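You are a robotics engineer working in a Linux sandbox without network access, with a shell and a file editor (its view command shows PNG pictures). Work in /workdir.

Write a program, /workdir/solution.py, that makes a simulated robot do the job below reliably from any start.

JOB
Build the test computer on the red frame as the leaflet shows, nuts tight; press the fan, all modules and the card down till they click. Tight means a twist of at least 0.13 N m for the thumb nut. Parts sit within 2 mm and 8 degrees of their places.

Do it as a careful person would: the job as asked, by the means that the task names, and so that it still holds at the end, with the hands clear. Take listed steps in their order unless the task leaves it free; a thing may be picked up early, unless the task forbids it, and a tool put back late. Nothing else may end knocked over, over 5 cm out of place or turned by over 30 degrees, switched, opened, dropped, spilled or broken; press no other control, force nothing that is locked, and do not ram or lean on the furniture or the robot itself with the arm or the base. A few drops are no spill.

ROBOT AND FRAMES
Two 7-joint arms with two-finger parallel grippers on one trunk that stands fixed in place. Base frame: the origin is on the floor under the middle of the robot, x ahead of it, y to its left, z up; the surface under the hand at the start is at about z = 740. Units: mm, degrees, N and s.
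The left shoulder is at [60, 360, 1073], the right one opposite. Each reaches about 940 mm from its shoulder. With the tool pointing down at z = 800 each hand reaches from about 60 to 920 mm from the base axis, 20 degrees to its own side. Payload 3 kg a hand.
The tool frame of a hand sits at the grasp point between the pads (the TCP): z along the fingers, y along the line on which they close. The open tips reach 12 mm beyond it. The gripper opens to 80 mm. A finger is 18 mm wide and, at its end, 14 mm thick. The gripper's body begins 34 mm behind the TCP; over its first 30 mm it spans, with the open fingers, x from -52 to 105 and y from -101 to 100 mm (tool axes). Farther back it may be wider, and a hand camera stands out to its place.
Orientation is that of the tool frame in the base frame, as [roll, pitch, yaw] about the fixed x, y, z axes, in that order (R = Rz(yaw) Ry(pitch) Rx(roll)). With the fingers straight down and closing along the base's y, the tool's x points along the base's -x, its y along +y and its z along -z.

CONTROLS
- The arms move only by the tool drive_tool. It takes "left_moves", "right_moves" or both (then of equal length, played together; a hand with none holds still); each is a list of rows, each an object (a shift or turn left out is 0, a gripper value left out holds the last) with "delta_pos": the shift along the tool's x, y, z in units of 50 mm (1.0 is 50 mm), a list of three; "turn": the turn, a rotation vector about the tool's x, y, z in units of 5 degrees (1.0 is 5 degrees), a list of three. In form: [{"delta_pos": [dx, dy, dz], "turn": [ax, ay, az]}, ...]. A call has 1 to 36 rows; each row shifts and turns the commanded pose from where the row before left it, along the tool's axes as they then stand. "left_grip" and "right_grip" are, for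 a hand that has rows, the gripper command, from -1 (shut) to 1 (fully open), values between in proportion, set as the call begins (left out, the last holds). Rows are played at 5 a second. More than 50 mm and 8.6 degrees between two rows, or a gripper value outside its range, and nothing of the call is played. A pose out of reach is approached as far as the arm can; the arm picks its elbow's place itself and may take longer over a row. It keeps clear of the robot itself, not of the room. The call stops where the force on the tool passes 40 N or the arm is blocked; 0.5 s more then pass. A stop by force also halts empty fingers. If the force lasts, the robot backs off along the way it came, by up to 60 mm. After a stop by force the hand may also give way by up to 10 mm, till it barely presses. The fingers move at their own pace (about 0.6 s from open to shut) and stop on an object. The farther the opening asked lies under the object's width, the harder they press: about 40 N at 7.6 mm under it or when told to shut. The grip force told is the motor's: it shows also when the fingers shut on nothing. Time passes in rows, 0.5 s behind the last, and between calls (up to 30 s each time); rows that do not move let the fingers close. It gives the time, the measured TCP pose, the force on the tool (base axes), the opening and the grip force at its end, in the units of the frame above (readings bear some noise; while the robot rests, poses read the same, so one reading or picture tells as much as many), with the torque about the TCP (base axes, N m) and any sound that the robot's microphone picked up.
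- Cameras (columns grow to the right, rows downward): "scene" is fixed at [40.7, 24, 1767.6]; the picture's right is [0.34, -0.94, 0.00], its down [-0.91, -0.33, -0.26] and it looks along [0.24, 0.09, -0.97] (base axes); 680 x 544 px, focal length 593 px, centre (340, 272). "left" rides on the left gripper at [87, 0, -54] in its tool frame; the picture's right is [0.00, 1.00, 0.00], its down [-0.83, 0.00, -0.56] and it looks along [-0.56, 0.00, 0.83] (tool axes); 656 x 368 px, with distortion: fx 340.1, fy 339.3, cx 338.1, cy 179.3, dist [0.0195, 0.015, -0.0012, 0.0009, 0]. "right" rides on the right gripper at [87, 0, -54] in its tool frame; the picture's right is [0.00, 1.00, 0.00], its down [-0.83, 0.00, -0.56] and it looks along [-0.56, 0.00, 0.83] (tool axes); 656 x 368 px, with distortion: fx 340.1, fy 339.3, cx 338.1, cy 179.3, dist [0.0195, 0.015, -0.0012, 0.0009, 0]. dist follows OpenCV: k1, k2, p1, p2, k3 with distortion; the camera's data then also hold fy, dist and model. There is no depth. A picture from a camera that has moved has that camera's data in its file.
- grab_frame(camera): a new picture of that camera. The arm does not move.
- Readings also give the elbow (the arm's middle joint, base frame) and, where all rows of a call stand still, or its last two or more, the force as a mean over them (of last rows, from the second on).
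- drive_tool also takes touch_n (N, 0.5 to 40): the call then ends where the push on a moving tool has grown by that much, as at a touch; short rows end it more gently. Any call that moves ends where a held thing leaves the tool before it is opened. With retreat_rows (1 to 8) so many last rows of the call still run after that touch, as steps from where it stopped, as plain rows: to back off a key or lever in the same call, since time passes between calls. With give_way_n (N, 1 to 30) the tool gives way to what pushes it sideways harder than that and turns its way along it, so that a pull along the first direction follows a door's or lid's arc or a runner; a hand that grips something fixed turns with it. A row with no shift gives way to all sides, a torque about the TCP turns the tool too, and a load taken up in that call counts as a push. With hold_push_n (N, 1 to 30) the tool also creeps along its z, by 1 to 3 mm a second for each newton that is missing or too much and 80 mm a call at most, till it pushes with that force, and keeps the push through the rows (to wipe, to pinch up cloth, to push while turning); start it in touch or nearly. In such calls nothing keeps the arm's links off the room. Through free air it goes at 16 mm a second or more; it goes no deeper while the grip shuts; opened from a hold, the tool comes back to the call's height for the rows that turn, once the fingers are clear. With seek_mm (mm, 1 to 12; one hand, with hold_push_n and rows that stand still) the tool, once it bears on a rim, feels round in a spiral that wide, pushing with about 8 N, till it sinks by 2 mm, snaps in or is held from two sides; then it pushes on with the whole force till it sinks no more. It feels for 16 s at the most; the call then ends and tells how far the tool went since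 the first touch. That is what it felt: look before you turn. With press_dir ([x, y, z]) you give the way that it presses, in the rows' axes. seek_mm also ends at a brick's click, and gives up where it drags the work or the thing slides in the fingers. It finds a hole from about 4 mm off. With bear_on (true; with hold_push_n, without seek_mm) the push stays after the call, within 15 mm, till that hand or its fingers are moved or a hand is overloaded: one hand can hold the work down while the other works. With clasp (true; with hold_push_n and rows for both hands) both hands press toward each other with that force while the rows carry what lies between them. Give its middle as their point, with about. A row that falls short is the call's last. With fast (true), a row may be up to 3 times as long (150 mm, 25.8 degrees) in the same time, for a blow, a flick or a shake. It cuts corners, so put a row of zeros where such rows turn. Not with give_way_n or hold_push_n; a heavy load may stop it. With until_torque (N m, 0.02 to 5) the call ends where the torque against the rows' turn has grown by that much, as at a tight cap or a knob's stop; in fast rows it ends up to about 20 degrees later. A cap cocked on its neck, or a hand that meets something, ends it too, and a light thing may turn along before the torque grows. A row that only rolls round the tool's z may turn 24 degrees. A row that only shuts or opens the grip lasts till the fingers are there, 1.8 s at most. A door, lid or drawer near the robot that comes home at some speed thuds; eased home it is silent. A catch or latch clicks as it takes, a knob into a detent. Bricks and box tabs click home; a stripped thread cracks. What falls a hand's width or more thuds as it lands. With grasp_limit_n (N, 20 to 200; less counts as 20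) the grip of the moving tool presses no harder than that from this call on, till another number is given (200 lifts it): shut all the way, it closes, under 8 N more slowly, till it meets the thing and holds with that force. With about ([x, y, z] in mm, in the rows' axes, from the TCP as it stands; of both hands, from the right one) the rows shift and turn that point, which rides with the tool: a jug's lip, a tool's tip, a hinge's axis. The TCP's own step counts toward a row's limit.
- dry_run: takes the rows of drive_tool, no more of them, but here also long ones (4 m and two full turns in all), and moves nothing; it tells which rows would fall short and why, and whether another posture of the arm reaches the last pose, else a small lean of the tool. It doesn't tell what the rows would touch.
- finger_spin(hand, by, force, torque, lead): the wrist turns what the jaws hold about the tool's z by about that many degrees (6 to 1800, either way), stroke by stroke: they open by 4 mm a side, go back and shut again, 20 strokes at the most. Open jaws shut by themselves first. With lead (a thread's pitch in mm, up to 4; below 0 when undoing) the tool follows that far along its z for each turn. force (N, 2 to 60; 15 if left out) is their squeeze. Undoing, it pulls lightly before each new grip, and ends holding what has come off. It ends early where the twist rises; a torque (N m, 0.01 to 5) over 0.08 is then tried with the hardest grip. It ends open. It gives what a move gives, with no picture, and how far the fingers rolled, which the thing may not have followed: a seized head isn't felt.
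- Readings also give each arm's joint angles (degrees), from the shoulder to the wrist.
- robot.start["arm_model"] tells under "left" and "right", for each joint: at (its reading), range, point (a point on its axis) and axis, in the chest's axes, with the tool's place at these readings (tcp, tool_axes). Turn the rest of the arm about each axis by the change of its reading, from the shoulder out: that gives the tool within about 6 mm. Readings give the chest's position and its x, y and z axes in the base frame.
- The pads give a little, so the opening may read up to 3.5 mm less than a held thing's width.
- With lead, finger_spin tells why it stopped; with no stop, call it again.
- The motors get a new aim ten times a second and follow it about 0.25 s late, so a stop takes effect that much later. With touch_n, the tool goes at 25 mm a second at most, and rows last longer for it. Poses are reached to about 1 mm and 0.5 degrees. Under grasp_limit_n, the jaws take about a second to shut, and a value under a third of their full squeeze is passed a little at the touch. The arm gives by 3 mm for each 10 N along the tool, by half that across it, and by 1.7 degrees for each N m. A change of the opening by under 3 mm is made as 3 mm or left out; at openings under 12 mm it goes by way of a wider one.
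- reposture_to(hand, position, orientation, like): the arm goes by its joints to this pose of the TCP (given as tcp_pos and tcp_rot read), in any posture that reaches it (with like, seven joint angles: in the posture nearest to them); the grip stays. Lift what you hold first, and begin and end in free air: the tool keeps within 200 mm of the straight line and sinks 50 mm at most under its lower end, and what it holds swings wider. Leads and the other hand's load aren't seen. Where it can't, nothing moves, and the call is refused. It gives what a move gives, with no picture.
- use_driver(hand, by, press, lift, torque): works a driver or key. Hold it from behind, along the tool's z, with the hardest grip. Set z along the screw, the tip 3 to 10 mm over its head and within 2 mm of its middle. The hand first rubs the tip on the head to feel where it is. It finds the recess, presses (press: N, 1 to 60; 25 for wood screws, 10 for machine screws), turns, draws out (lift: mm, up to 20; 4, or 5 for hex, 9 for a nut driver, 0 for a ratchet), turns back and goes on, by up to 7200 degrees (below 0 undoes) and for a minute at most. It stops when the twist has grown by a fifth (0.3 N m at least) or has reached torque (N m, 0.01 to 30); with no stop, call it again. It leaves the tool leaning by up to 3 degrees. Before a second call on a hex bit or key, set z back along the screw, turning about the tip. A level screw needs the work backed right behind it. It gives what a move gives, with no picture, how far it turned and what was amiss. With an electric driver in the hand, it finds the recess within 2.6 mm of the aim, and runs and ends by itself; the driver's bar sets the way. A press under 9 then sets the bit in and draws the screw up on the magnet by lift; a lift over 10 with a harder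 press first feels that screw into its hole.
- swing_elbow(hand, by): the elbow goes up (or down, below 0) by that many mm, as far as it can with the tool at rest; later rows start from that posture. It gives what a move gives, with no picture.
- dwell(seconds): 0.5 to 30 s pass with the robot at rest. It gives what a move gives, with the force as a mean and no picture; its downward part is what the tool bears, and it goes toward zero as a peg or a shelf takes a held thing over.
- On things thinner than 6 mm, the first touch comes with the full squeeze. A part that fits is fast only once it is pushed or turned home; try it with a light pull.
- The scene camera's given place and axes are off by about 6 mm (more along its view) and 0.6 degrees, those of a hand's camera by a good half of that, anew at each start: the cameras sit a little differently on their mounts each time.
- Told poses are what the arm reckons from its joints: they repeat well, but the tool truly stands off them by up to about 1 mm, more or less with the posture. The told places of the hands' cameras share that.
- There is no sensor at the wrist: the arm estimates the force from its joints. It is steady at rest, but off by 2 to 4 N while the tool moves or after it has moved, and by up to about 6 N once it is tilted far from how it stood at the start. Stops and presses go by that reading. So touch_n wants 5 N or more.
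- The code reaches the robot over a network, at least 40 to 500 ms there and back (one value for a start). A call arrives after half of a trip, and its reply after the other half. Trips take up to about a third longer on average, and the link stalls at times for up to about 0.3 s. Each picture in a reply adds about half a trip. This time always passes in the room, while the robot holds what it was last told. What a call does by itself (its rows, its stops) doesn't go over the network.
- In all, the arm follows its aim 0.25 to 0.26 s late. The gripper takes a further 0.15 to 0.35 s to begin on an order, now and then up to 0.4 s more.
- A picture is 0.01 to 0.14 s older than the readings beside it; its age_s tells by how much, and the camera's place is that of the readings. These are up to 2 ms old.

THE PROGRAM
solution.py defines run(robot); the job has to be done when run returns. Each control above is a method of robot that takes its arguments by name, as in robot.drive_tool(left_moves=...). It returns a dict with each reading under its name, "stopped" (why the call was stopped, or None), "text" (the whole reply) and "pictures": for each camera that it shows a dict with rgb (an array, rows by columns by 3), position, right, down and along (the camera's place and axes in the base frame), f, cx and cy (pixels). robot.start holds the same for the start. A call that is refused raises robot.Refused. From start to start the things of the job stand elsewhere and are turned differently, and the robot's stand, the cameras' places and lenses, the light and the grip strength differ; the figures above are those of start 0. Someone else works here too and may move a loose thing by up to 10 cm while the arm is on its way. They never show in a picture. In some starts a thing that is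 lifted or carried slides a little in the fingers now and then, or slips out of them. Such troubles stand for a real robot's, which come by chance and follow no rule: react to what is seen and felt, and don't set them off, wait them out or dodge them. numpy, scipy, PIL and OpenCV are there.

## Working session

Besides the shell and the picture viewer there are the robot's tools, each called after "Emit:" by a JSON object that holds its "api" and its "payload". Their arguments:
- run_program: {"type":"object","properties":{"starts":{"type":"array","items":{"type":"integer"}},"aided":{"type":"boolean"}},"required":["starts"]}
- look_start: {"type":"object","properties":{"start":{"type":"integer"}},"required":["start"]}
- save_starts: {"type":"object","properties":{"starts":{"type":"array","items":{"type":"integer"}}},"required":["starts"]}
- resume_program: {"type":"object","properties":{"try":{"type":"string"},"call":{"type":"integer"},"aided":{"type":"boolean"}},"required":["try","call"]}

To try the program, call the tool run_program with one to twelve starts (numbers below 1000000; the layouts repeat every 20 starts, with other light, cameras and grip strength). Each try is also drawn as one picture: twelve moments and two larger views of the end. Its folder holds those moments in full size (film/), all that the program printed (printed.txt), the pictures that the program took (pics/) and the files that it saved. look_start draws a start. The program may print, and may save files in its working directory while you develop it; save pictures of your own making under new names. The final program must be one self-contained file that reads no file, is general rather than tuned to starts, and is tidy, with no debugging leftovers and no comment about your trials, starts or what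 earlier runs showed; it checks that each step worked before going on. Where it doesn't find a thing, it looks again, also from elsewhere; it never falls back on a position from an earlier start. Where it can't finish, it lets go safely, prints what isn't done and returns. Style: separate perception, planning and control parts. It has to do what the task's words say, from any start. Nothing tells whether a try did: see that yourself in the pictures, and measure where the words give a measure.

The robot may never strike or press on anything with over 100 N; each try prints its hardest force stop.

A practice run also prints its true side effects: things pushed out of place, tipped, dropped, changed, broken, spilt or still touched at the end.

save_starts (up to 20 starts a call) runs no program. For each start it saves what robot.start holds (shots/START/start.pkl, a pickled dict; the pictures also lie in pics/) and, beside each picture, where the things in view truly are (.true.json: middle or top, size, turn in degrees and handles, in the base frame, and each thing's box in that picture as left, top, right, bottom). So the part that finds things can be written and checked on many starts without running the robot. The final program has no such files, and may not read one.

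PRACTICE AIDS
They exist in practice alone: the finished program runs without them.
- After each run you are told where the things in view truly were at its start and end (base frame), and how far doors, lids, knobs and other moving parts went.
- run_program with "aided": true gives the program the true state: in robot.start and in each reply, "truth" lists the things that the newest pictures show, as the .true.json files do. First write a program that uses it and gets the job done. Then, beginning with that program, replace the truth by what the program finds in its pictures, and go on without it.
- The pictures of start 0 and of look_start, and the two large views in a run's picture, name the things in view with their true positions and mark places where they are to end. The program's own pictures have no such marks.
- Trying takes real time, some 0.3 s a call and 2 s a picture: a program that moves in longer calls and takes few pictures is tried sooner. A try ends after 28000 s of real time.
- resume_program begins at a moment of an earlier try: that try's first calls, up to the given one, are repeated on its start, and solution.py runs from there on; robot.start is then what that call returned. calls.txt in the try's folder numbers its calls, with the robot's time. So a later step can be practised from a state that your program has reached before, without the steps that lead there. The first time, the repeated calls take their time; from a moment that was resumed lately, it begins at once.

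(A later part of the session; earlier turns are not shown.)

```bash
cd /workdir && cat src/10_geometry.py src/20_shapes.py src/27_hand.py src/35_finding.py src/38_tracking.py
```

```text
# ----------------------------------------------------------------------------
# Geometry: poses are 4 x 4 matrices, lengths are mm, angles degrees
# ----------------------------------------------------------------------------

UP = np.array([0.0, 0.0, 1.0])


def unit(v):
    v = np.asarray(v, float)
    return v / np.maximum(np.linalg.norm(v, axis=-1, keepdims=True), 1e-9)


def shift(x=0.0, y=0.0, z=0.0):
    pose = np.eye(4)
    pose[:3, 3] = x, y, z
    return pose


def turn(axis, angle=1.0):
    """A turn about 'x', 'y' or 'z', or by a rotation vector."""
    if isinstance(axis, str):
        axis = np.eye(3)["xyz".index(axis)]
    pose = np.eye(4)
    pose[:3, :3] = Rotation.from_rotvec(np.asarray(axis, float) * angle, degrees=True).as_matrix()
    return pose


def placed(pose, point):
    """The same orientation at another place."""
    pose = pose.copy()
    pose[:3, 3] = point
    return pose


def raised(pose, height):
    return shift(z=height) @ pose


def backed(tool, distance):
    """A tool pose drawn back along its fingers."""
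    return tool @ shift(z=-distance)


def inverse(pose):
    return placed(placed(pose, 0).T, -pose[:3, :3].T @ pose[:3, 3])


def apply(pose, points):
    return np.asarray(points, float) @ pose[:3, :3].T + pose[:3, 3]


def rotation_vector(pose):
    return Rotation.from_matrix(pose[:3, :3]).as_rotvec(degrees=True)


def nudged(pose, step):
    """Shifted by step[:3] and turned about its own origin by step[3:], both in outer axes."""
    return placed(turn(step[3:]) @ pose, pose[:3, 3] + step[:3])


def difference(a, b):
    """The step that nudges pose b to pose a."""
    return np.r_[a[:3, 3] - b[:3, 3], rotation_vector(a @ inverse(b))]


def poses_between(a, b, count):
    """Poses along the straight way from a to b, both included."""
    step = difference(b, a)
    return [nudged(a, step * i / count) for i in range(count + 1)]


def angle_between(a, b):
    return float(np.degrees(np.arccos(np.clip(unit(a) @ unit(b), -1, 1))))


def bearing(v):
    return float(np.degrees(np.arctan2(v[1], v[0])))


def wrapped(angle, period=360.0):
    return (angle + period / 2) % period - period / 2


def frame_from(y_axis, z_axis, point):
    """A pose with this z axis, and its y axis as near to y_axis as can be."""
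    z = unit(z_axis)
    x = unit(np.cross(y_axis, z))
    pose = shift(*point)
    pose[:3, :3] = np.c_[x, np.cross(z, x), z]
    return pose


def aligning(a, b):
    """The smallest turn that brings direction a to direction b."""
    return turn(unit(np.cross(a, b)), angle_between(a, b))


DOWN = turn("y", 180)
# ----------------------------------------------------------------------------
# Shapes: every thing is a few boxes and cylinders, each of one material
# ----------------------------------------------------------------------------

# Colour of a material: range of log(R/G), of log(B/G) and of the brightest channel,
# in a picture that is balanced so that the mat is grey at 0.45.
MATERIALS = {
    "black": ((-0.25, 0.45), (-0.25, 0.3), (0.0, 0.36)),
    "grey": ((-0.12, 0.12), (-0.15, 0.15), (0.12, 0.62)),
    "metal": ((-0.12, 0.22), (-0.3, 0.15), (0.14, 2.0)),
    "steel": ((-0.12, 0.22), (-0.3, 0.15), (0.3, 2.0)),
    "white": ((-0.08, 0.16), (-0.24, 0.1), (0.17, 2.0)),
    "hole": ((-1.0, 1.2), (-1.5, 1.0), (0.0, 0.9)),
    "red": ((0.5, 2.5), (-0.5, 0.3), (0.12, 2.0)),
    "blue": ((-1.2, -0.12), (0.2, 1.2), (0.08, 2.0)),
    "green": ((-2.0, -0.25), (-0.9, -0.05), (0.08, 2.0)),
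    "gold": ((0.0, 0.55), (-3.0, -0.6), (0.12, 2.0)),
    "ring": ((0.0, 0.4), (-1.2, -0.2), (0.3, 2.0)),
}
MATERIAL_NAMES = list(MATERIALS)
SHINY = [MATERIAL_NAMES.index(name) for name in ("gold", "ring")]


def box(x, y, z, material, traced=True):
    """A box from three (low, high) ranges; a single number r stands for (-r, r).

    A solid that is not traced hides things and is in the way, but gives no edges.
    """
    ranges = [(-r, r) if np.isscalar(r) else r for r in (x, y, z)]
    return [(np.array(ranges, float).T, -1, MATERIAL_NAMES.index(material), traced)]


def around(middle, half):
    return middle - half, middle + half


def cylinder(x, y, radius, z, material, traced=True):
    (corners, _, colour, _), = box(around(x, radius), around(y, radius), z, material)
    return [(corners, 2, colour, traced)]


def socket(x, y, half_x, half_y, z, material, wall=2.0):
    """An open box with thin walls."""
    inner_x, inner_y = half_x - wall, half_y - wall
    return (box(around(x, half_x), around(y, half_y), z, material)
            + box(around(x, inner_x), around(y, inner_y), (z[1] - 0.5, z[1] + 0.02), "hole", False))


class Shape:
    def __init__(self, *solids):
        solids = [solid for group in solids for solid in group]
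        self.low, self.high = np.array([solid[0] for solid in solids]).transpose(1, 0, 2)
        self.axis, self.material, self.traced = (np.array([solid[i] for solid in solids]) for i in (1, 2, 3))
        self.bounds = np.array([self.low.min(0), self.high.max(0)])
        self.radius = float(np.linalg.norm(self.bounds[1] - self.bounds[0]) / 2)
        self._edges = self._fixed_edges()

    def _fixed_edges(self, spacing=1.5):
        """Points on box edges and cylinder rims: solid, place within it (0 to 1), tangent, crowd.

        The crowd is the number of neighbours that share a point's error in the model.
        """
        rows = [np.zeros((0, 8))]
        for i in np.flatnonzero(self.traced):
            size = self.high[i] - self.low[i]
            if self.axis[i] < 0:
                for a in np.flatnonzero(size > 1.3):
                    count, end = max(int(min(size[a] / spacing, 8 + size[a] / 4)), 1), min(1 / size[a], 0.5)
                    for corner in itertools.product((0, 1), repeat=2):
                        place = np.insert(np.tile(corner, (count, 1)).astype(float), a,
                                          np.linspace(end, 1 - end, count), axis=1)
                        rows.append(np.c_[np.full(count, i), place, np.tile(np.eye(3)[a], (count, 1)),
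                                          np.full(count, count * min(1, 40 / size[a]))])
            else:
                a = self.axis[i]
                count = int(max(14, np.pi * size[a - 1] / spacing))
                phase = np.arange(count) * 2 * np.pi / count
                ring = np.c_[np.cos(phase), np.sin(phase)]
                for end in (0, 1):
                    rows.append(np.c_[np.full(count, i), np.insert(ring / 2 + 0.5, a, end, axis=1),
                                      np.insert(ring[:, ::-1] * (-1, 1), a, 0, axis=1), np.full(count, count / 6)])
        return np.concatenate(rows)

    def edges(self, eye):
        """All edge points, with the outlines of cylinders as they are seen from the eye."""
        rows = [self._edges]
        for i in np.flatnonzero(self.traced & (self.axis >= 0)):
            a, size = self.axis[i], self.high[i] - self.low[i]
            to_eye = np.delete(eye - (self.low[i] + self.high[i]) / 2, a)
            near = size[a - 1] / 2 / max(np.linalg.norm(to_eye), 1e-6)
            if size[a] > 2.5 and near < 0.8:
                count = int(size[a] / 1.2)
                along = np.linspace(0.8 / size[a], 1 - 0.8 / size[a], count)
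                for side in (-1, 1):
                    phase = np.arctan2(to_eye[1], to_eye[0]) + side * np.arccos(near)
                    ring = np.tile([np.cos(phase), np.sin(phase)], (count, 1))
                    rows.append(np.c_[np.full(count, i), np.insert(ring / 2 + 0.5, a, along, axis=1),
                                      np.tile(np.eye(3)[a], (count, 1)), np.full(count, count)])
        rows = np.concatenate(rows)
        solid = rows[:, 0].astype(int)
        return self.low[solid] + rows[:, 1:4] * (self.high - self.low)[solid], rows[:, 4:7], rows[:, [0, 1, 2, 3, 7]]

    def cast(self, eye, rays):
        """For rays eye + t * ray: the first t that hits, the solid and the face's axis."""
        rays = np.where(np.abs(rays) < 1e-9, 1e-9, rays)
        first, second = (self.low - eye) / rays[:, None], (self.high - eye) / rays[:, None]
        near, far = np.minimum(first, second), np.maximum(first, second)
        face, enter, leave = near.argmax(2), near.max(2), far.min(2)
        for i in np.flatnonzero(self.axis >= 0):
            a = self.axis[i]
            start = np.delete(eye - (self.low[i] + self.high[i]) / 2, a)
            flat = np.delete(rays, a, axis=1)
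            square, half = (flat ** 2).sum(1), flat @ start
            gap = half ** 2 - square * (start @ start - ((self.high[i] - self.low[i])[a - 1] / 2) ** 2)
            root = np.sqrt(np.maximum(gap, 0))
            side = (-half - root) / square
            face[:, i] = np.where(side > near[:, i, a], 3, a)
            enter[:, i] = np.maximum(side, near[:, i, a])
            leave[:, i] = np.where(gap > 0, np.minimum((root - half) / square, far[:, i, a]), -1)
        enter = np.where((enter < leave) & (enter > 0), enter, np.inf)
        solid, rows = enter.argmin(1), np.arange(len(rays))
        return enter[rows, solid], solid, face[rows, solid]

    def distance(self, points):
        """How far points lie outside the shape (below 0: inside)."""
        offset = np.abs(points[:, None] - (self.low + self.high) / 2)
        half = (self.high - self.low) / 2
        over = offset - half
        for i in np.flatnonzero(self.axis >= 0):
            across = [k for k in range(3) if k != self.axis[i]]
            over[:, i, across[0]] = np.linalg.norm(offset[:, i, across], axis=1) - half[i, across[0]]
            over[:, i, across[1]] = -1e3
        return (np.linalg.norm(np.maximum(over, 0), axis=2) + np.minimum(over.max(2), 0)).min(1)

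    def surface(self, spacing):
        """Points all over the solids."""
        clouds = []
        for low, high, a in zip(self.low, self.high, self.axis):
            counts = np.maximum(np.ceil((high - low) / spacing).astype(int) + 1, 2 if a < 0 else 3)
            grid = np.stack(np.meshgrid(*[np.linspace(-1, 1, n) for n in counts]), -1).reshape(-1, 3)
            grid = grid[np.abs(grid).max(1) > 0.999]
            if a >= 0:
                across = [k for k in range(3) if k != a]
                flat = grid[:, across]
                grid[:, across] = unit(flat) * np.abs(flat).max(1, keepdims=True)
            clouds.append((low + high) / 2 + grid * (high - low) / 2)
        return np.concatenate(clouds)


class Body:
    """A shape at a pose in the base frame."""

    def __init__(self, shape, pose):
        self.shape, self.pose = shape, pose

    @property
    def middle(self):
        return apply(self.pose, self.shape.bounds.mean(0))

    def cast(self, eye, rays):
        return self.shape.cast(apply(inverse(self.pose), eye), rays @ self.pose[:3, :3])

    def distance(self, points):
        return self.shape.distance(apply(inverse(self.pose), points))
# The hand, in the tool's axes.
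WIDEST = 80.0
TIPS = 12.0  # how far the fingertips reach beyond the TCP


def on_finger(side, gap, pieces):
    return [solid for x, across, *rest in pieces
            for solid in box(x, sorted(side * (gap / 2 + y) for y in across), *rest)]


@functools.lru_cache(64)
def fingers(gap):
    slices = [(9, 14, (3, TIPS)), (9.5, 14.5, (-4, 3)), (10, 18, (-10, -4)), (10.5, 22, (-18, -10)), (10.5, 26, (-34, -18))]
    return Shape(*[on_finger(side, gap, [(x, (0, y), z, "black", False) for x, y, z in slices]) for side in (-1, 1)])


@functools.lru_cache(64)
def finger_cloud(gap):
    return fingers(gap).surface(3.5)


# The gripper's body, the camera on its bracket, and the wrist.
PALM = Shape(*[box(x, y, z, "white", False) for x, y, z in [
    (17, 101, (-44, -34)), (30, 101, (-100, -44)), ((-52, -30), 20, (-78, -38)), ((30, 80), 14, (-100, -60)),
    ((86, 104), 16, (-85, -44)), ((74, 114), 16, (-85, -58)), (50, 50, (-260, -100)), ((-72, 0), (-78, 0), (-165, -115))]])
PALM_CLOUD = PALM.surface(7.0)

# The sides of the open fingertips that the hand's camera sees.
FINGER_FACES = [Shape(on_finger(side, WIDEST, [
    ((8.98, 9), (1.5, 9.2), (-4, 9.3), "black", True), ((8.98, 9), (9.2, 14.3), (-4, 9.3), "white", True),
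    ((8.98, 9), (-2, 1.5), (-7, 9.3), "black", False), ((8.98, 9), (1.5, 9.2), (-7, -4), "black", False),
    ((8.98, 9), (9.2, 14.3), (-7, -4), "white", False)])) for side in (-1, 1)]
# ----------------------------------------------------------------------------
# Perception, second part: finding the frame and the parts
# ----------------------------------------------------------------------------

SEEN = 0.3  # the agreement from which a thing counts as seen
SURE = 0.5  # and that from which no better match is sought


def find_frame(shot):
    """The frame, if the shot shows it as a red oblong."""
    guesses = []
    red = (likeness(tint(shot.raw), "red") > 0.5).astype(np.uint8)
    for outline in cv2.findContours(red, cv2.RETR_EXTERNAL, cv2.CHAIN_APPROX_NONE)[0]:
        rays = shot.rays(outline[:, 0])
        points = shot.eye + rays * (FRAME_TOP - shot.eye[2]) / rays[:, 2:]
        middle, sides, angle = cv2.minAreaRect(points[:, :2].astype(np.float32))
        if 210 < max(sides) < 360 and 160 < min(sides) < 280:
            for yaw, off in itertools.product(angle + 90 * (sides[1] > sides[0]) + np.array([0, 180]),
                                              {0, round((max(sides) - 250) / 2), round((250 - max(sides)) / 2)}):
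                frame = Body(FRAME, shift(*middle, FRAME_TOP) @ turn("z", yaw) @ shift(off - 28))
                guesses.append((fit(frame, [shot], np.array([8, 8, 3, 0, 0, 3]), reaches=(14, 4, 2)), frame))
    score, frame = max(guesses, key=lambda guess: guess[0], default=(0, None))
    return frame if score > 0.45 else None


def balance_colours(lens, shots, mat):
    """Sets a camera's colour balance so that the mat is grey."""
    points = apply(mat.pose, [(x, y, -10) for x in range(-300, 360, 6) for y in range(-180, -100, 6)])
    colours = [shot.colours(shot.project(points)[None, shot.shows(points)])[0]
               for shot in shots if shot.shows(points).any()]
    lens.balance = lens.balance * 0.45 / np.median(np.concatenate(colours), 0)


class Scene:
    """Where everything is believed to be."""

    def __init__(self):
        self.frame = self.mat = self.holders = self.leaflet = None
        self.loose, self.built = [], []
        self.missed = []  # parts that were not there at a closer look

    def lay_out(self, frame):
        self.frame = frame
        self.mat, self.holders = Body(MAT, frame.pose), Body(HOLDERS, frame.pose)
        self.leaflet = Body(LEAFLET, frame.pose @ LEAFLET_POSE)

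    @property
    def bodies(self):
        return [self.frame, self.holders, *self.built, *self.loose]

    def obstacles(self, *left_out):
        return [body for body in (self.mat, self.leaflet, *self.bodies) if body not in (None, *left_out)]

    def move_computer(self, motion, moved):
        """Lets the frame and all that is built on it follow the one body that was seen to have moved."""
< truncated lines 350-405 >
...        cue, materials = np.clip((darkest - 0.3) / 0.6, 0, 1), ("white", "metal", "steel")
        elif name == "dark":
            cue, materials = np.clip((0.4 - self.tints[..., 2]) / 0.2, 0, 1), ("black", "grey")
        elif name == "hub":
            return self.cue("bright") * np.minimum(2 * cv2.blur(self.cue("dark"), (41, 41)), 1) ** 2
        elif name == "ribbed":
            cue, materials = np.clip(np.abs(darkest - cv2.blur(darkest, (5, 5))) / 0.1, 0, 1), MATERIAL_NAMES
        else:
            cue, materials = likeness(self.tints, name).astype(np.float32) ** 2, (name,)
        expected = self.scene.heights(self.points[2::4, 2::4].reshape(-1, 3), self.scene.obstacles(self.scene.mat))[1]
        known = np.isin(expected, [MATERIAL_NAMES.index(material) for material in (*materials, "hole")])
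        known = cv2.dilate(known.reshape(-1, cue.shape[1] // 4).astype(np.uint8), np.ones((3, 3), np.uint8))
        return np.where(known.repeat(4, 0).repeat(4, 1), np.minimum(cue, np.median(cue)), cue)

    def spots(self, kind, count):
        """The places that stand out from all sides as this kind of part would, each with its strength."""
        cue, step = self.cue(kind.cue), max(kind.spot // 8, 1)
        cue, spot = cv2.blur(cue, (step, step))[::step, ::step], kind.spot // step
        if step > 1:
            cue = np.minimum(2 * cv2.blur(cue, (3, 3)), 1)
        disc = cv2.getStructuringElement(cv2.MORPH_ELLIPSE, (2 * spot + 1,) * 2).astype(np.float32)
        inner = cv2.filter2D(cue, -1, disc / disc.sum())
        beside = np.sort([np.roll(inner, np.round(2.2 * spot * np.array([np.cos(phase), np.sin(phase)])).astype(int), (0, 1))
                          for phase in np.radians(np.arange(0, 360, 36))], 0)
        response = inner - beside[-4:].mean(0)
        peaks = (response >= cv2.dilate(response, disc.astype(np.uint8))) & (response > 0.04)
        order = np.argsort(-response[peaks])[:count]
        return zip(self.points[::step, ::step][peaks][order], response[peaks][order] / response.max())


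def best_shots(shots, point, radius, count=2):
    """The shots that show most of what lies round a point."""
    ring = point + radius * np.array([(0, 0, 0), (1, 0, 0), (-1, 0, 0), (0, 1, 0), (0, -1, 0)])
    worth = np.array([shot.worth(ring) @ shot.shows(ring) * shot.shows(ring).sum() for shot in shots])
    return [shots[i] for i in np.argsort(-worth)[:count] if worth[i] > 0]


def guesses_at(kind, point, eye, scene):
    """A part at rest in each of its stances and yaws, with its middle on the ray from the eye to a point."""
    guesses, slant = [], (point - eye) / (point - eye)[2]
    for orientation in kind.orientations():
        part = Part(kind, placed(orientation, point - apply(orientation, kind.shape.bounds.mean(0))))
        part.pose = shift(*-scene.drop(part) * slant) @ part.pose
        guesses.append(part)
    return guesses


def best_guess(guesses, shots, others, reach, tries=3):
    """Fits the likeliest guesses, each known to within reach mm, and returns the best with its agreement."""
    shot = shots[0]
    pixels = int(np.clip(reach * shot.focal[0] / np.linalg.norm(guesses[0].middle - shot.eye), 9, 40))
    scores = [Trace(shot, guess, [*others, *shot.riders]).sweep(pixels) for guess in guesses]
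    fitted = []
    for i in np.argsort(scores)[::-1][:tries]:
        part = Part(guesses[i].kind, guesses[i].pose)
        small = part.shape.radius < 20
        freedom = np.array([reach, reach, 2, 3, 3, 10] if small else [reach, reach, 5, 8, 8, 8])
        fit(part, shots[:1], freedom * (1, 1, 0.1, 0.1, 0.1, 1), others, (pixels, 6))
        fitted.append((fit(part, shots, freedom, others, (6, 4, 3, 2)), part))
    return max(fitted, key=lambda entry: entry[0])


def level(part, scene):
    """Puts a round part that nearly rests flat exactly so, with its y axis level, and tells whether it rests flat."""
    if not part.kind.round:
        return False
    axis = part.pose[:3, 2] * (-1 if part.kind is SPACERS and part.tilt > 90 else 1)
    tilt = angle_between(axis, UP)
    stance = min((0, 45, 90, 180), key=lambda angle: abs(angle - tilt))
    yaw = turn("z", bearing(axis if 12 < tilt < 168 else part.pose[:3, 1]) - 90 * (not 12 < tilt < 168))
    flat = Part(part.kind, placed(yaw @ turn("y", stance), part.pose[:3, 3]))
    if abs(tilt - stance) < 12 and abs(scene.drop(flat)) < 3.5:
        part.pose = raised(flat.pose, -scene.drop(flat))
        return True
    part.pose = placed(turn("z", bearing(axis)) @ turn("y", tilt), part.pose[:3, 3])
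    return False


def settled(part, scene):
    """The pose into which a part falls that is let go nearly upright, upside down or on its side."""
    axis = part.pose[:3, 2]
    if scene.stand_of(part) is not None:
        return part.pose
    if abs(axis[2]) > 0.7:
        pose = aligning(axis, UP * axis[2]) @ part.pose
    else:
        pose = turn("z", bearing(axis)) @ turn("y", 90) if part.kind.round else part.pose
    pose = placed(pose, part.pose[:3, 3])
    return raised(pose, -scene.drop(Part(part.kind, pose)))


def overlap(a, b):
    """Whether two bodies take up much the same room."""
    return min(a.distance(b.middle[None])[0], b.distance(a.middle[None])[0]) < 1


def evidence(part, shots, others):
    """How well the shots show a part, each by itself, as they may disagree by a millimetre or two."""
    return np.mean([fit(Part(part.kind, part.pose), [shot], np.array([2, 2, 0.5, 2, 2, 3]), others, (6, 3, 2))
                    for shot in shots])


def accounted_for(part, known):
    """Whether what looks like a part is one that is known already, or something on top of its like."""
    return any(overlap(part, other) or other.kind is part.kind and
               np.linalg.norm((part.middle - other.middle)[:2]) < min(part.shape.radius, 11) + 2 for other in known)


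def find_parts(kind, count, shots, view, scene):
    """Up to count parts of a kind that the shots show and that the scene does not hold yet."""
    found, known = [], [*scene.loose, *scene.built]
    for stand in kind.stands:
        part = Part(kind, scene.holders.pose @ stand)
        near = best_shots(shots, part.middle, kind.spot, 3)
        if near and not accounted_for(part, known):
            fit(part, near, np.array([2, 2, 1, 2, 2, 2]), scene.bodies, (5, 3, 2))
            part.score = min(1.7 * evidence(part, near, scene.bodies), 1)
            found.append(part)
    if sum(part.score > SEEN + 0.25 for part in found) < count:
        for point, strength in view.spots(kind, 2 * count + 3):
            near = best_shots(shots, point, 0.6 * kind.shape.radius)
            if near:
                part = best_guess(guesses_at(kind, point, near[0].eye, scene), near, scene.bodies, 6 + kind.spot / 4)[1]
                part.score = evidence(part, near, scene.bodies) * (0.7 + 0.3 * strength)
                found.append(part)
    for part in found:
        part.score *= 0.7 ** sum(other.kind is kind and overlap(part, other) for other in scene.missed)
    parts = []
    for part in sorted(found, key=lambda part: -part.score):
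        if part.score > SEEN and not accounted_for(part, known + parts):
            level(part, scene)
            parts.append(part)
    return parts[:count]
# ----------------------------------------------------------------------------
# Perception, third part: following things from near by
# ----------------------------------------------------------------------------

def seen_in(shot, body, others):
    trace = Trace(shot, body, [*others, *shot.riders])
    trace.search(2)
    return agreement([trace])


def spun_like(part, pose):
    """A round part's pose, turned about its axis to be as near to another pose as can be."""
    axis = part.pose[:3, 2] * (-1 if part.kind is SPACERS and part.pose[:3, 2] @ pose[:3, 2] < 0 else 1)
    return frame_from(pose[:3, 1], axis, part.pose[:3, 3]) if abs(axis @ pose[:3, 1]) < 0.5 else part.pose


def refit_holders(shot, scene):
    """Corrects the pose of the holders, which show better than the thin parts in them, and so that of these."""
    standing = [(part, scene.stand_of(part)) for part in scene.loose if part.kind.thin]
    fit(scene.holders, [shot], np.array([3, 3, 0.4, 0.05, 0.05, 0.3]), scene.bodies, (14, 6, 3, 2))
    for part, stand in standing:
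        if stand is not None:
            part.pose = scene.holders.pose @ stand


def relocate(part, shot, scene, anew=True):
    """Corrects a loose part's pose from a near shot and its earlier ones, and tells whether the shot shows it."""
    others, start, shots = [body for body in scene.bodies if body is not part], part.pose, [shot, *part.shots[:2]]
    if scene.stand_of(part) is not None and part.kind.thin:
        refit_holders(shot, scene)
        play = 0.3 if part.kind is CELLS else 1.5
        fit(part, [shot], np.array([play, play, 0.2, 1.5, 1.5, 1.5]), others, (5, 3, 2))
    elif scene.stand_of(part) is not None:
        fit(part, shots, np.array([3, 3, 0.4, 0.3, 0.3, 3]), others, (12, 5, 3, 2))
    elif not anew:
        fit(part, shots, np.array([2, 2, 2, 4, 4, 4]), others, (5, 3, 2))
    else:
        score, guess = best_guess([part], shots, others, 10)
        if part.kind.round or score < SURE:
            rival = best_guess(guesses_at(part.kind, part.middle, shot.eye, scene), shots, others, 10, 4)
            guess = rival[1] if rival[0] > score + 0.03 else guess
        part.pose = guess.pose
    if level(part, scene):
        fit(part, shots, np.array([2, 2, 0.2, 0.1, 0.1, 6]), others, (4, 2, 2))
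        level(part, scene)
    if part.kind.round:
        part.pose = spun_like(part, start)
    part.shots = shots
    return seen_in(shot, part, others) > (SEEN if anew and part.score < SURE else SEEN / 2)


def pinched(pose, pinch):
    """The pose, in the tool's axes, into which the closing fingers push a part."""
    point, across = apply(pose, pinch.pose[:3, 3]), pose[:3, :3] @ pinch.pose[:3, 1]
    return shift(point[0], 0, point[2]) @ aligning(across, Y * np.sign(across[1])) @ shift(*-point) @ pose


def edge_on(held):
    """Whether the hand's own camera sees only the edge of a held part."""
    return held.kind.thin and abs(held.face[1]) > 0.9


def seek_held(held, shot, gain):
    """Follows a part that has slid or swung in the fingers, where that suits a shot better by this gain."""
    pivot = np.array([0, 0, 6.0])
    guesses = [Part(held.kind, shift(*pivot) @ turn("y", angle) @ shift(*-pivot) @ held.pose)
               for angle in range(-40, 41, 8)]
    scores = [Trace(shot, guess, shot.riders).sweep(36) for guess in guesses]
    for i in np.argsort(scores)[-3:]:
        score = fit(guesses[i], [shot], np.array([6, 0.3, 4, 0.5, 8, 0.5]), reaches=(36, 8, 4, 2))
        if score > seen_in(shot, held, []) + gain:
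            held.pose = guesses[i].pose


def refit_held(held, shot):
    """Corrects a held part's pose by a shot, both in the tool's axes, and tells whether the shot shows it."""
    if fit(held, [shot], np.array([1.2, 0.3, 0.6, 0.5, 2.5, 0.5]), reaches=(6, 3, 2)) < 0.45 and not edge_on(held):
        seek_held(held, shot, 0.08)
    return seen_in(shot, held, []) > SEEN - 0.05


def ends_show(held, shot):
    """Whether the short edges of a part that is seen edge on lie where they should; only they tell of a slide."""
    trace = Trace(shot, held, shot.riders)
    trace.search(2)
    short = np.abs(trace.normal[:, 1]) > 0.8
    return (trace.weight * np.exp(-trace.errors()[0] ** 2))[short].sum() > 0.2 * trace.worth[short].sum()


def refit_base(base, shots, scene):
    """Corrects the pose of the frame or of a part on it, and tells whether the last shot shows it."""
    start = base.pose
    if seen_in(shots[-1], base, scene.bodies) < 0.55:
        others, best = [scene.holders, *scene.loose], (0, None)
        for reaches in ((12, 5, 3, 2), (40, 16, 8, 4, 2)):
            moved = Body(base.shape, start)
            score = fit(moved, shots[-1:], np.array([12, 12, 0.2, 0.1, 0.1, 4]), others, reaches)
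            best = max(best, (score, moved.pose), key=lambda entry: entry[0])
        if best[0] > seen_in(shots[-1], base, others) + 0.1:
            base.pose, shots = best[1], shots[-1:]
            scene.move_computer(base.pose @ inverse(start), base)
    start = base.pose
    fit(base, shots, np.array([1.5, 1.5, 0.4, 0.1, 0.1, 0.7]), scene.bodies, (6, 3, 2))
    scene.move_computer(base.pose @ inverse(start), base)
    return seen_in(shots[-1], base, scene.bodies) > SEEN


def strayed(part, slides, leans=(0,)):
    """Where a part may be that has missed its seat: a thin one slides along its slot and leans in it."""
    along = part.kind.along
    return [Part(part.kind, part.pose @ shift(*slide * along) @ turn(lean * along))
            for slide, lean in (itertools.product(slides, leans) if part.kind.thin else [(0, 0)])]


def sits(part, shot, scene):
    """Whether a shot shows a part in its seat on the computer."""
    found = refit_base(scene.frame if part.kind is BOARDS else scene.landmark, [shot], scene)
    across = abs(unit(apply(inverse(part.pose), shot.eye)) @ part.kind.along) < 0.4
    guesses = strayed(part, (0, 4, -4, 9, -9, 15, -15) if across else (0,))
    others = [body for body in scene.bodies if body is not part]
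    scores = [fit(guess, [shot], np.array([0.8, 0.8, 2.5, 2, 2, 2]), others, (6, 4, 2)) - 0.03 * (i > 0)
              for i, guess in enumerate(guesses)]
    seen = guesses[int(np.argmax(scores))]
    off = (seen.pose - part.pose)[:3, 3]
    return (found and max(scores) > SEEN - 0.05 and np.linalg.norm(off[:2]) < 1.8 and -3.5 < off[2] < 2
            and seen.tilt < part.tilt + 7)


def take_back(part, shots, scene):
    """Counts a part that has missed its seat as loose again, where the shots show it."""
    scene.built.remove(part)
    if shots:
        score, found = best_guess(strayed(part, range(-24, 25, 6), (0, -10, 10)), shots, scene.bodies, 6, 4)
        if score > SURE - 0.05:
            scene.loose.append(found)


def take_stock(shots, scene, held, wanted=None):
    """Brings the loose parts up to date: those that the shots no longer show go, and missing ones are sought.

    A wanted kind is sought first, also in what was taken for something else with some doubt.
    """
    for part in list(scene.loose):
        near = [shot for shot in best_shots(shots, part.middle, part.kind.spot) if shot.shows(part.cloud).mean() > 0.9]
        others = [body for body in scene.bodies if body is not part]
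        if near and (part.score < SURE + 0.08 * bool(wanted) or evidence(part, near, others) < SEEN - 0.08):
            scene.loose.remove(part)
    view = TopView(shots, scene)
    for kind in sorted(KIT, key=lambda kind: kind is not wanted):
        missing = KIT[kind] - sum(part.kind is kind for part in (*scene.loose, *scene.built, *held))
        if missing > 0:
            scene.loose += find_parts(kind, missing, shots, view, scene)
```

```bash
cd /workdir && cat src/55_planning.py src/56_grasping.py
```

```text
# ----------------------------------------------------------------------------
# Planning, second part: room for the hand, and ways through the air
# ----------------------------------------------------------------------------

CARRYING_HEIGHT = FRAME_TOP + 110  # of the lowest point of the hand and its load
HOVER = 50.0


def room(points, obstacles, enough=16.0):
    """The least distance from the points to the obstacles, or enough if there is more."""
    middle = points.mean(0)
    reach = np.sqrt(((points - middle) ** 2).sum(1).max())
    for body in obstacles:
        low, high = body.shape.bounds + [[-enough], [enough]]
        inward = inverse(body.pose)
        if np.linalg.norm(np.clip(apply(inward, middle), low, high) - apply(inward, middle)) < reach:
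            local = apply(inward, points)
            for axis in (2, 1, 0):
                local = local[(local[:, axis] > low[axis]) & (local[:, axis] < high[axis])]
            if len(local):
                enough = min(enough, body.shape.distance(local).min())
    return enough


def hand_room(tool, gap, obstacles):
    """The room that a hand has, with twice as much asked for the palm as for the fingers."""
    return min(room(apply(tool, finger_cloud(round(gap))), obstacles), room(apply(tool, PALM_CLOUD), obstacles) / 2)


def hand_bodies(tool, gap):
    return [Body(PALM, tool), Body(fingers(round(gap)), tool)]


def lean_of(tool):
    return angle_between(tool[:3, 2], -UP)


def aimed(arm, target, distance, pitch, yaw):
    """The tool pose with this pitch and yaw in which an arm's camera looks at a target."""
    tool = turn("z", yaw) @ turn("y", pitch) @ DOWN
    camera = tool @ arm.mount
    return placed(tool, target - camera[:3, 2] * distance - camera[:3, 3])


class Navigator:
    """Knows where the arms can go."""

    def __init__(self, scene, arms):
        self.scene, self.arms, self.strains = scene, arms, {}
        self.columns = [Body(COLUMN, shift(*arm.kinematics.shoulder)) for arm in arms]

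    def cramped(self, arm, tool):
        """Whether the hand would come too near an arm's column, or the wrist too near the other shoulder."""
        wrist = backed(tool, 160)[:3, 3]
        return (any(np.linalg.norm(wrist - other.kinematics.shoulder) < 235 for other in self.arms if other is not arm)
                or room(apply(tool, PALM_CLOUD), self.columns, 1) < -5)

    def strain(self, arm, tool):
        """From 0 for an easy pose of the arm to infinity for one out of reach."""
        if any(np.linalg.norm(difference(tool, pose) * (1, 1, 0.4, 2, 2, 1)) < 30 for pose in arm.barred):
            return np.inf
        key = arm.side, np.round(tool, 2).tobytes()
        if key not in self.strains:
            ease = arm.kinematics.posture(tool)[1]
            far = max(np.linalg.norm((tool[:3, 3] - arm.kinematics.shoulder)[:2]) - 620, 0) / 120
            across = max(max(340 - np.linalg.norm((tool[:3, 3] - other.kinematics.shoulder)[:2]), 0) / 12
                         for other in self.arms if other is not arm)
            cost = max(16 - ease, 0) * 0.25 + far + across
            self.strains[key] = np.inf if ease < 5 or self.cramped(arm, tool) else cost
        return self.strains[key]

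    def viewpoint(self, arm, target, distance, pitch=34, yaw=0):
        """A tool pose from which the hand's camera looks at a target, as near to that pitch and yaw as can be."""
        changes = itertools.product(range(-40, 41, 10), range(-180, 180, 15))
        for lean, twist in sorted(changes, key=lambda change: 2 * abs(change[0]) + abs(change[1])):
            tool = aimed(arm, target, distance, pitch + lean, yaw + twist)
            if self.strain(arm, tool) < 3 and room(self.load(arm, tool), self.scene.obstacles()) > 15:
                return tool
        return None

    @staticmethod
    def load(arm, tool):
        """Points of the hand and of what it holds."""
        clouds = [finger_cloud(round(arm.gap)), PALM_CLOUD] + ([arm.held.cloud] if arm.held else [])
        return apply(tool, np.concatenate(clouds))

    def free(self, arm, tools, least):
        obstacles = self.scene.obstacles()
        obstacles += [body for other in self.arms if other is not arm for body in hand_bodies(other.pose, other.gap)]
        return all(room(self.load(arm, tool), obstacles) > least for tool in tools)

    def clear(self, arm, start, goal):
        """Whether the straight way between two poses is free."""
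        return self.free(arm, poses_between(start, goal, int(np.linalg.norm(difference(goal, start)) / 20) + 1)[1:], 6)

    def straight(self, arm, goal):
        """Whether a pose is near enough to be gone to in a straight line."""
        angles = arm.kinematics.posture(goal)[0]
        return angles is not None and np.abs(angles - arm.angles).max() < 30 and self.clear(arm, arm.pose, goal)

    def perch(self, arm, tool):
        """A pose at the carrying height, from which the way down to this one is straight and free."""
        height = max(CARRYING_HEIGHT - self.load(arm, tool)[:, 2].min(), 0)
        ways = [unit((tool[:3, 3] - other.kinematics.shoulder) * (1, 1, 0)) for other in self.arms]
        for out, way in itertools.product((0, 25, -25, 50, -50, 80, -80), ways):
            perch = shift(*out * way + height * UP) @ tool
            if self.strain(arm, perch) < np.inf and (out == 0 or self.clear(arm, tool, perch)):
                return perch
        return raised(tool, height)

    def porch(self, arm, tool):
        """A pose farther from the trunk, where the arm has more room to swing, with a straight way to this one."""
        for out in (150, 100, 50):
            porch = shift(out, 0, 30) @ tool
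            if tool[0, 3] < 420 and self.strain(arm, porch) < np.inf and self.clear(arm, tool, porch):
                return porch
        return tool

    def routes(self, arm, goal):
        """Lists of poses by which the arm's joints can swing it to a goal, the shortest first."""
        shoulder = arm.kinematics.shoulder
        stations = [shift(*shoulder) @ turn("z", bearing(point - shoulder)) @ shift(430, 0, -50) @ DOWN
                    for point in (goal[:3, 3], arm.pose[:3, 3])]
        for route in ([goal], [stations[0], goal], [stations[1], goal], [*stations[::-1], goal]):
            angles = [arm.angles] + [arm.kinematics.posture(tool)[0] for tool in route]
            if all(entry is not None for entry in angles) and self.free(arm, [
                    arm.kinematics.tool_at(between) for first, second in zip(angles, angles[1:])
                    for between in np.linspace(first, second, 16)[1:-1]], 15):
                yield route
# ----------------------------------------------------------------------------
# Planning, third part: how a part gets from where it lies to its seat
# ----------------------------------------------------------------------------

ON_ITS_SIDE = 12  # the cost of each quarter turn by which a part that is set down still has to be righted


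class Grip:
    """A pinch with the tool's pose in the part's axes."""

    def __init__(self, pinch, pose, cost):
        self.pinch, self.pose, self.cost = pinch, pose, cost
        self.openings = [min(max(pinch.width + spare, 13), WIDEST) for spare in (13, 6)]
        self.release = min(max(pinch.width + 2.5, 12.5), WIDEST)


def grips(part):
    """The grips from above on a part as it lies, the best first."""
    found, twists = [], [turn("y", tilt) @ turn("z", flip) for tilt in np.arange(-180, 180, 7.5) for flip in (0, 180)]
    for pinch, twist in itertools.product(part.kind.pinches, twists):
        tool = backed(part.pose @ pinch.pose @ twist, pinch.depth)
        if tool[2, 2] < -0.67 and abs(tool[2, 1]) < 0.45:
            lean, upward = lean_of(tool), unit(UP - tool[:3, 1] * tool[2, 1])
            askew = min(angle_between(tool[:3, 2], sense * axis) for axis in part.pose[:3, :3].T for sense in (1, -1))
            leeway = max(lean / 9, askew / 6.5 * part.kind.thin, np.linalg.norm(part.pose[2, :3] * pinch.leeway))
            for lift in np.arange(0, 1.6 + leeway, 1.5):
                pose = inverse(part.pose) @ shift(*lift * upward) @ tool
                found.append(Grip(pinch, pose, pinch.cost + 0.4 * lift + (lean / 25) ** 2 + 4 * tool[2, 1] ** 2))
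    return sorted(found, key=lambda grip: grip.cost)


def righting(kind, grip):
    """The cost and the tool's pitch for setting a part down as upright as it can be left.

    A round part may be let go while it still leans, as it then tips over by itself.
    """
    best, hand = (np.inf, None), np.r_[finger_cloud(round(grip.openings[1])), PALM_CLOUD + (0, 0, 3)]
    for pitch in np.arange(-45, 48, 3.75):
        tool = turn("y", pitch) @ DOWN
        part = Part(kind, tool @ inverse(grip.pose))
        quarters = round(part.tilt / 90) if kind.round else int(kind.thin)
        lean = part.slope if kind.thin else abs(part.tilt - 90 * quarters)
        cost = ON_ITS_SIDE * quarters + (lean / 8) ** 2
        if cost < best[0] and lean < (21 if kind.round else 8):
            if apply(tool, hand)[:, 2].min() > part.cloud[:, 2].min() + 0.5:
                best = cost, pitch
    return best


def ways_down(part):
    """The grips with which a part can be set down, each with the cost and the tool's pitch for that."""
    options = [(*righting(part.kind, grip), grip) for grip in grips(part)
               if abs((part.pose @ grip.pose)[2, 1]) < 0.15 or not part.kind.round or abs(part.tilt - 90) > 70]
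    return sorted((option for option in options if option[0] < np.inf), key=lambda option: option[0] + option[2].cost)


class Plan:
    """Who takes a part with which grip and opening, and where it is to go.

    It goes to its seat, or else to a pose on the mat (rest), or else to a pose in the air (meeting), where the
    other hand goes on by a second plan.
    """

    def __init__(self, cost, arm=None, grip=None, opening=None, rest=None, meeting=None, second=None):
        self.cost, self.arm, self.grip, self.opening = cost, arm, grip, opening
        self.rest, self.meeting, self.second = rest, meeting, second


class Planner:
    def __init__(self, navigator):
        self.scene, self.arms, self.strain = navigator.scene, navigator.arms, navigator.strain
        self.failed = []  # arms and tool poses with which a part could not be taken

    @staticmethod
    def crowding(tool, gap, obstacles, least=0.3):
        """From 0 for a hand with room to infinity for one that would touch something."""
        free = hand_room(tool, gap, obstacles)
        return np.inf if free < least else 0.8 * max(2 - free, 0) + 0.1 * max(6 - free, 0)

    def taking(self, arm, part, grip, obstacles=None):
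        """The cost of taking a part, and the opening to come with."""
        tool, obstacles = part.pose @ grip.pose, obstacles or self.scene.obstacles(part)
        closing = hand_room(tool, grip.pinch.width, obstacles)
        if closing < 0.2:
            return np.inf, None
        cost = grip.cost + 2 * max(1.5 - closing, 0) + self.strain(arm, tool) + 0.7 * arm.parked
        for other, pose in self.failed:
            step = difference(tool, pose)
            cost += (np.linalg.norm(step[:3]) < 20) * (3 * (other is arm) + 2 * (np.linalg.norm(step[3:]) < 20))
        if cost < np.inf:
            cost += 0.5 * self.strain(arm, backed(tool, HOVER))
        if cost < np.inf and hand_room(tool, grip.openings[1], [part]) > 0.3:
            crowding, opening = min((self.crowding(tool, opening, obstacles) + extra, opening)
                                    for opening, extra in zip(grip.openings, (0, 0.8)))
            if crowding < np.inf and all(hand_room(backed(tool, back), opening, obstacles) > 1 for back in (25, HOVER)):
                return cost + crowding, opening
        return np.inf, None

    def seating(self, arm, grip, step, start=None, part=None, slack=0):
        """The cost of putting a part in its seat, and the turn in which it goes there."""
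        seat, options = self.scene.seat(step), []
        for alike in step.kind.alike:
            tool = seat @ alike @ grip.pose
            lean = angle_between(tool[:3, 2], -seat[:3, 2])
            if lean <= grip.pinch.lean + slack * (grip.pinch.lean > 0):
                twist = 0 if start is None else np.linalg.norm(difference(tool, start)[3:]) / 200
                options.append(((lean / 12) ** 2 + twist, alike, tool))
        best = np.inf, None
        for cost, alike, tool in sorted(options, key=lambda option: option[0]):
            if cost < best[0]:
                cost += self.strain(arm, tool)
            if cost < best[0] - 0.2:
                cost += self.crowding(tool, grip.pinch.width - 1, self.scene.obstacles(part), -0.5)
            if cost < best[0] - 0.2 and self.strain(arm, raised(tool, HOVER)) < np.inf:
                best = cost, alike
        turning = self.strain(arm, seat @ shift(z=15) @ turn("z", 90) @ DOWN) if step.fastening == "screw" else 0
        return best[0] + turning, best[1]

    def plan(self, part, step):
        """The best way to get a part into its seat, or a step nearer to it."""
        best = self.direct(part, step)
        if best.cost > 12 and part.kind.thin:
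            best = min(best, self.hand_over(part, step), key=lambda plan: plan.cost)
        if best.cost > (25 if part.kind.thin else 12):
            best = min(best, self.set_down(part, step), key=lambda plan: plan.cost)
        return best

    def direct(self, part, step):
        best = Plan(np.inf)
        usable = [grip for grip in grips(part)
                  if min(lean_of(alike @ grip.pose) for alike in part.kind.alike) <= grip.pinch.lean]
        for tried, grip in enumerate(usable):
            if grip.cost + 0.02 * tried >= best.cost - 0.3:
                break
            for arm in self.arms:
                cost, opening = self.taking(arm, part, grip)
                if cost < best.cost - 0.2:
                    cost += self.seating(arm, grip, step, part.pose @ grip.pose, part)[0]
                    best = min(best, Plan(cost, arm, grip, opening), key=lambda plan: plan.cost)
        return best

    def regrip(self, arm, part):
        """How to take hold of a part in its seat, to turn it."""
        best, obstacles = Plan(np.inf), self.scene.obstacles(part)
        for grip in grips(part):
            if grip.pinch.cost == 0 and lean_of(grip.pose) <= min(grip.pinch.lean, 8):
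                tool, opening = part.pose @ grip.pose, grip.openings[1]
                if hand_room(tool, opening, obstacles) < 0.3:
                    opening = grip.pinch.width + 2.5
                cost = grip.cost + self.strain(arm, tool) + np.linalg.norm(difference(tool, arm.pose)[3:]) / 100
                cost += self.crowding(tool, opening, obstacles, -1.5)
                best = min(best, Plan(cost, arm, grip, opening), key=lambda plan: plan.cost)
        return best

    def pressing(self, arm, part):
        """The best pose for shut fingertips that lie across the top of a part in its seat."""
        obstacles, top = self.scene.obstacles(part), part.pose @ shift(z=part.shape.bounds[1, 2] + TIPS)
        return min((top @ turn("z", yaw) @ DOWN for yaw in (90, -90, 60, -60, 120, -120)),
                   key=lambda tool: self.strain(arm, tool) + self.crowding(tool, 0, obstacles, -1)
                   + np.linalg.norm(difference(tool, arm.pose)[3:]) / 200)

    def free_places(self, part):
        """Places on the mat with room for a part, the best first."""
        points = apply(self.scene.mat.pose, [(x, y, -10) for x in range(-300, 361, 15) for y in range(-170, 101, 15)])
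        obstacles = self.scene.obstacles(part, self.scene.mat)
        size = part.shape.radius if part.kind.round else np.median(np.diff(part.shape.bounds, axis=0)) / 2
        free = np.min([body.distance(points + (0, 0, z)) for body in obstacles for z in (8, 30)], 0) - size
        edge = np.min([points[:, :2] - points[:, :2].min(0), points[:, :2].max(0) - points[:, :2]], (0, 2))
        reach = np.array([np.linalg.norm((points - arm.kinematics.shoulder)[:, :2], axis=1) for arm in self.arms])
        usable = (free > 14) & (edge + 8 > size) & ((reach > 340) & (reach < 680)).any(0)
        order = np.argsort(np.linalg.norm(points - part.middle, axis=1) / 15 - np.minimum(free, 50))
        places = []
        for point in points[order][usable[order]]:
            if len(places) < 8 and all(np.linalg.norm(point - other) > 50 for other in places):
                places.append(point)
        return places

    def resting(self, arm, part, grip, pitch, places, sequel=lambda rest: 0):
        """The cost of setting a part down, with that of what is to follow, and its pose as it is let go."""
        best, obstacles = (np.inf, None), self.scene.obstacles(part)
        for rank, point in enumerate(places):
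            for yaw in yaws(30):
                rest = Part(part.kind, yaw @ turn("y", pitch) @ DOWN @ inverse(grip.pose))
                rest.pose = shift(*point - (*rest.middle[:2], rest.cloud[:, 2].min())) @ rest.pose
                tool = rest.pose @ grip.pose
                cost = 0.3 * rank + self.strain(arm, tool)
                if cost < best[0] - 0.3 and room(rest.cloud, self.scene.obstacles(part, self.scene.mat)) < 6:
                    continue
                if cost < best[0] - 0.3:
                    cost += self.crowding(tool, grip.openings[1], obstacles) + self.strain(arm, raised(tool, HOVER))
                if cost < best[0] - 0.3:
                    best = min(best, (cost + sequel(rest), rest.pose), key=lambda entry: entry[0])
            if best[0] < 0.3 * rank + 3:
                break
        return best

    def way_back(self, arm):
        """A pose in which the held part can be let go."""
        kind, grip = arm.held.kind, arm.grip
        for pose in [self.scene.free_stand(kind), arm.home] if edge_on(arm.held) else [arm.home]:
            tool = pose @ grip.pose
            if self.strain(arm, tool) + self.crowding(tool, grip.openings[1], self.scene.obstacles(), -1) < np.inf:
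                return pose
        part = Part(kind, arm.home)
        return self.resting(arm, part, grip, righting(part.kind, grip)[1] or 0, self.free_places(part))[1]

    def onward(self, part, step, stance):
        """Arms and grips that bring a part on from the way it rests, each with the cost of what follows."""
        if part.kind.thin:
            return [(giver, grip, second.cost) for giver, taker in itertools.permutations(self.arms)
                    for second in self.seconds(taker, part, step) if lean_of(second.grip.pose) < 1
                    for grip in grips(stance)[:16] if self.apart(grip, second.grip)]
        if stance.tilt > 45:
            return [(arm, grip, 0) for cost, _, grip in ways_down(stance) for arm in self.arms
                    if cost < ON_ITS_SIDE * round(stance.tilt / 90)]
        tops = grips(stance)[:12]
        seatings = [min(self.seating(arm, grip, step, part=part)[0] for grip in tops[:2]) for arm in self.arms]
        return [(arm, grip, cost) for grip in tops for arm, cost in zip(self.arms, seatings)]

    def sequel(self, part, step):
        """A function that tells how hard it is to go on with a part once it has been set down in some pose."""
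        ways = {}

        def cost_after(rest):
            later = Part(part.kind, rest.pose)
            later.pose = settled(later, self.scene)
            stance = tuple(np.round(later.pose[2, :3]))
            if stance not in ways:
                ways[stance] = self.onward(part, step, later)
            for arm, grip, more in ways[stance]:
                cost = more + self.taking(arm, later, grip, self.scene.obstacles(part))[0] - grip.cost
                if cost < 8:
                    return cost / 2
            return np.inf

        return cost_after

    def set_down(self, part, step):
        """A way to put a part on the mat, where it is more upright or easier to reach."""
        best, places, sequel = Plan(np.inf), self.free_places(part), self.sequel(part, step)
        for cost, pitch, grip in ways_down(part) if places else ():
            if 6 + cost + grip.cost >= best.cost - 4:
                break
            for arm in self.arms:
                taking, opening = self.taking(arm, part, grip)
                if 6 + cost + taking < best.cost - 2:
                    more, rest = self.resting(arm, part, grip, pitch, places, sequel)
                    best = min(best, Plan(6 + cost + taking + more, arm, grip, opening, rest), key=lambda plan: plan.cost)
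        return best

    def seconds(self, taker, part, step):
        """Plans for an arm to take a part by its top from the other hand and to seat it, the best first."""
        plans = [Plan(grip.cost + self.seating(taker, grip, step, part=part)[0], taker, grip, grip.openings[0])
                 for grip in grips(Part(part.kind, np.eye(4)))
                 if lean_of(grip.pose) <= grip.pinch.lean and grip.cost < grip.pinch.cost + 0.4]
        return sorted((plan for plan in plans if plan.cost < np.inf), key=lambda plan: plan.cost)

    def hand_over(self, part, step):
        """A way for one hand to lift a thin part and for the other to take it by its top."""
        best = Plan(np.inf)
        for giver, taker in itertools.permutations(self.arms):
            seconds = self.seconds(taker, part, step)
            for grip in grips(part):
                if 8 + grip.cost >= best.cost - 1:
                    break
                cost, opening = self.taking(giver, part, grip)
                for second in seconds:
                    if 8 + cost + second.cost < best.cost - 0.5 and self.apart(grip, second.grip):
                        more, meeting = self.meeting(giver, grip, taker, second.grip)
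                        if 8 + cost + second.cost + more < best.cost:
                            best = Plan(8 + cost + second.cost + more, giver, grip, opening, meeting=meeting, second=second)
        return best

    @staticmethod
    def apart(first, second):
        """Whether two hands on one part keep clear of each other, also as the second comes and the first goes."""
        return all(hand_room(backed(second.pose, coming), second.openings[0],
                             hand_bodies(backed(first.pose, going), first.openings[1])) > 4
                   for coming, going in ((0, 0), (20, 0), (HOVER, 0), (0, 20), (0, HOVER)))

    def meeting(self, giver, first, taker, second):
        """The cost of the best pose in the air for a part that both hands hold, each leaning in from its own side."""
        a, b = first.pose[:3, 2], second.pose[:3, 2]
        across = unit(taker.kinematics.shoulder - giver.kinematics.shoulder)
        middle = (giver.kinematics.shoulder + taker.kinematics.shoulder) / 2
        upright = frame_from(across, -UP, (0, 0, 0)) @ inverse(frame_from(a - b, a + b, first.pose[:3, 3]))
        best = np.inf, None
        for ahead, yaw, roll, pitch in itertools.product((400, 330), (0, -25, 25), (0, -18, 18), (0, -25, 25)):
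            pose = shift(middle[0] + ahead, middle[1], CARRYING_HEIGHT + 50) @ turn([roll, pitch, yaw]) @ upright
            cost = (abs(yaw) + abs(roll) + abs(pitch)) / 60
            for (arm, grip), back in itertools.product(((giver, first), (taker, second)), (0, 2 * HOVER)):
                if cost < best[0]:
                    cost += 0.5 * self.strain(arm, backed(pose @ grip.pose, back))
            if cost < best[0] and min(hand_room(pose @ grip.pose, 20, self.scene.obstacles()) for grip in (first, second)) > 7:
                best = cost, pose
        return best
```

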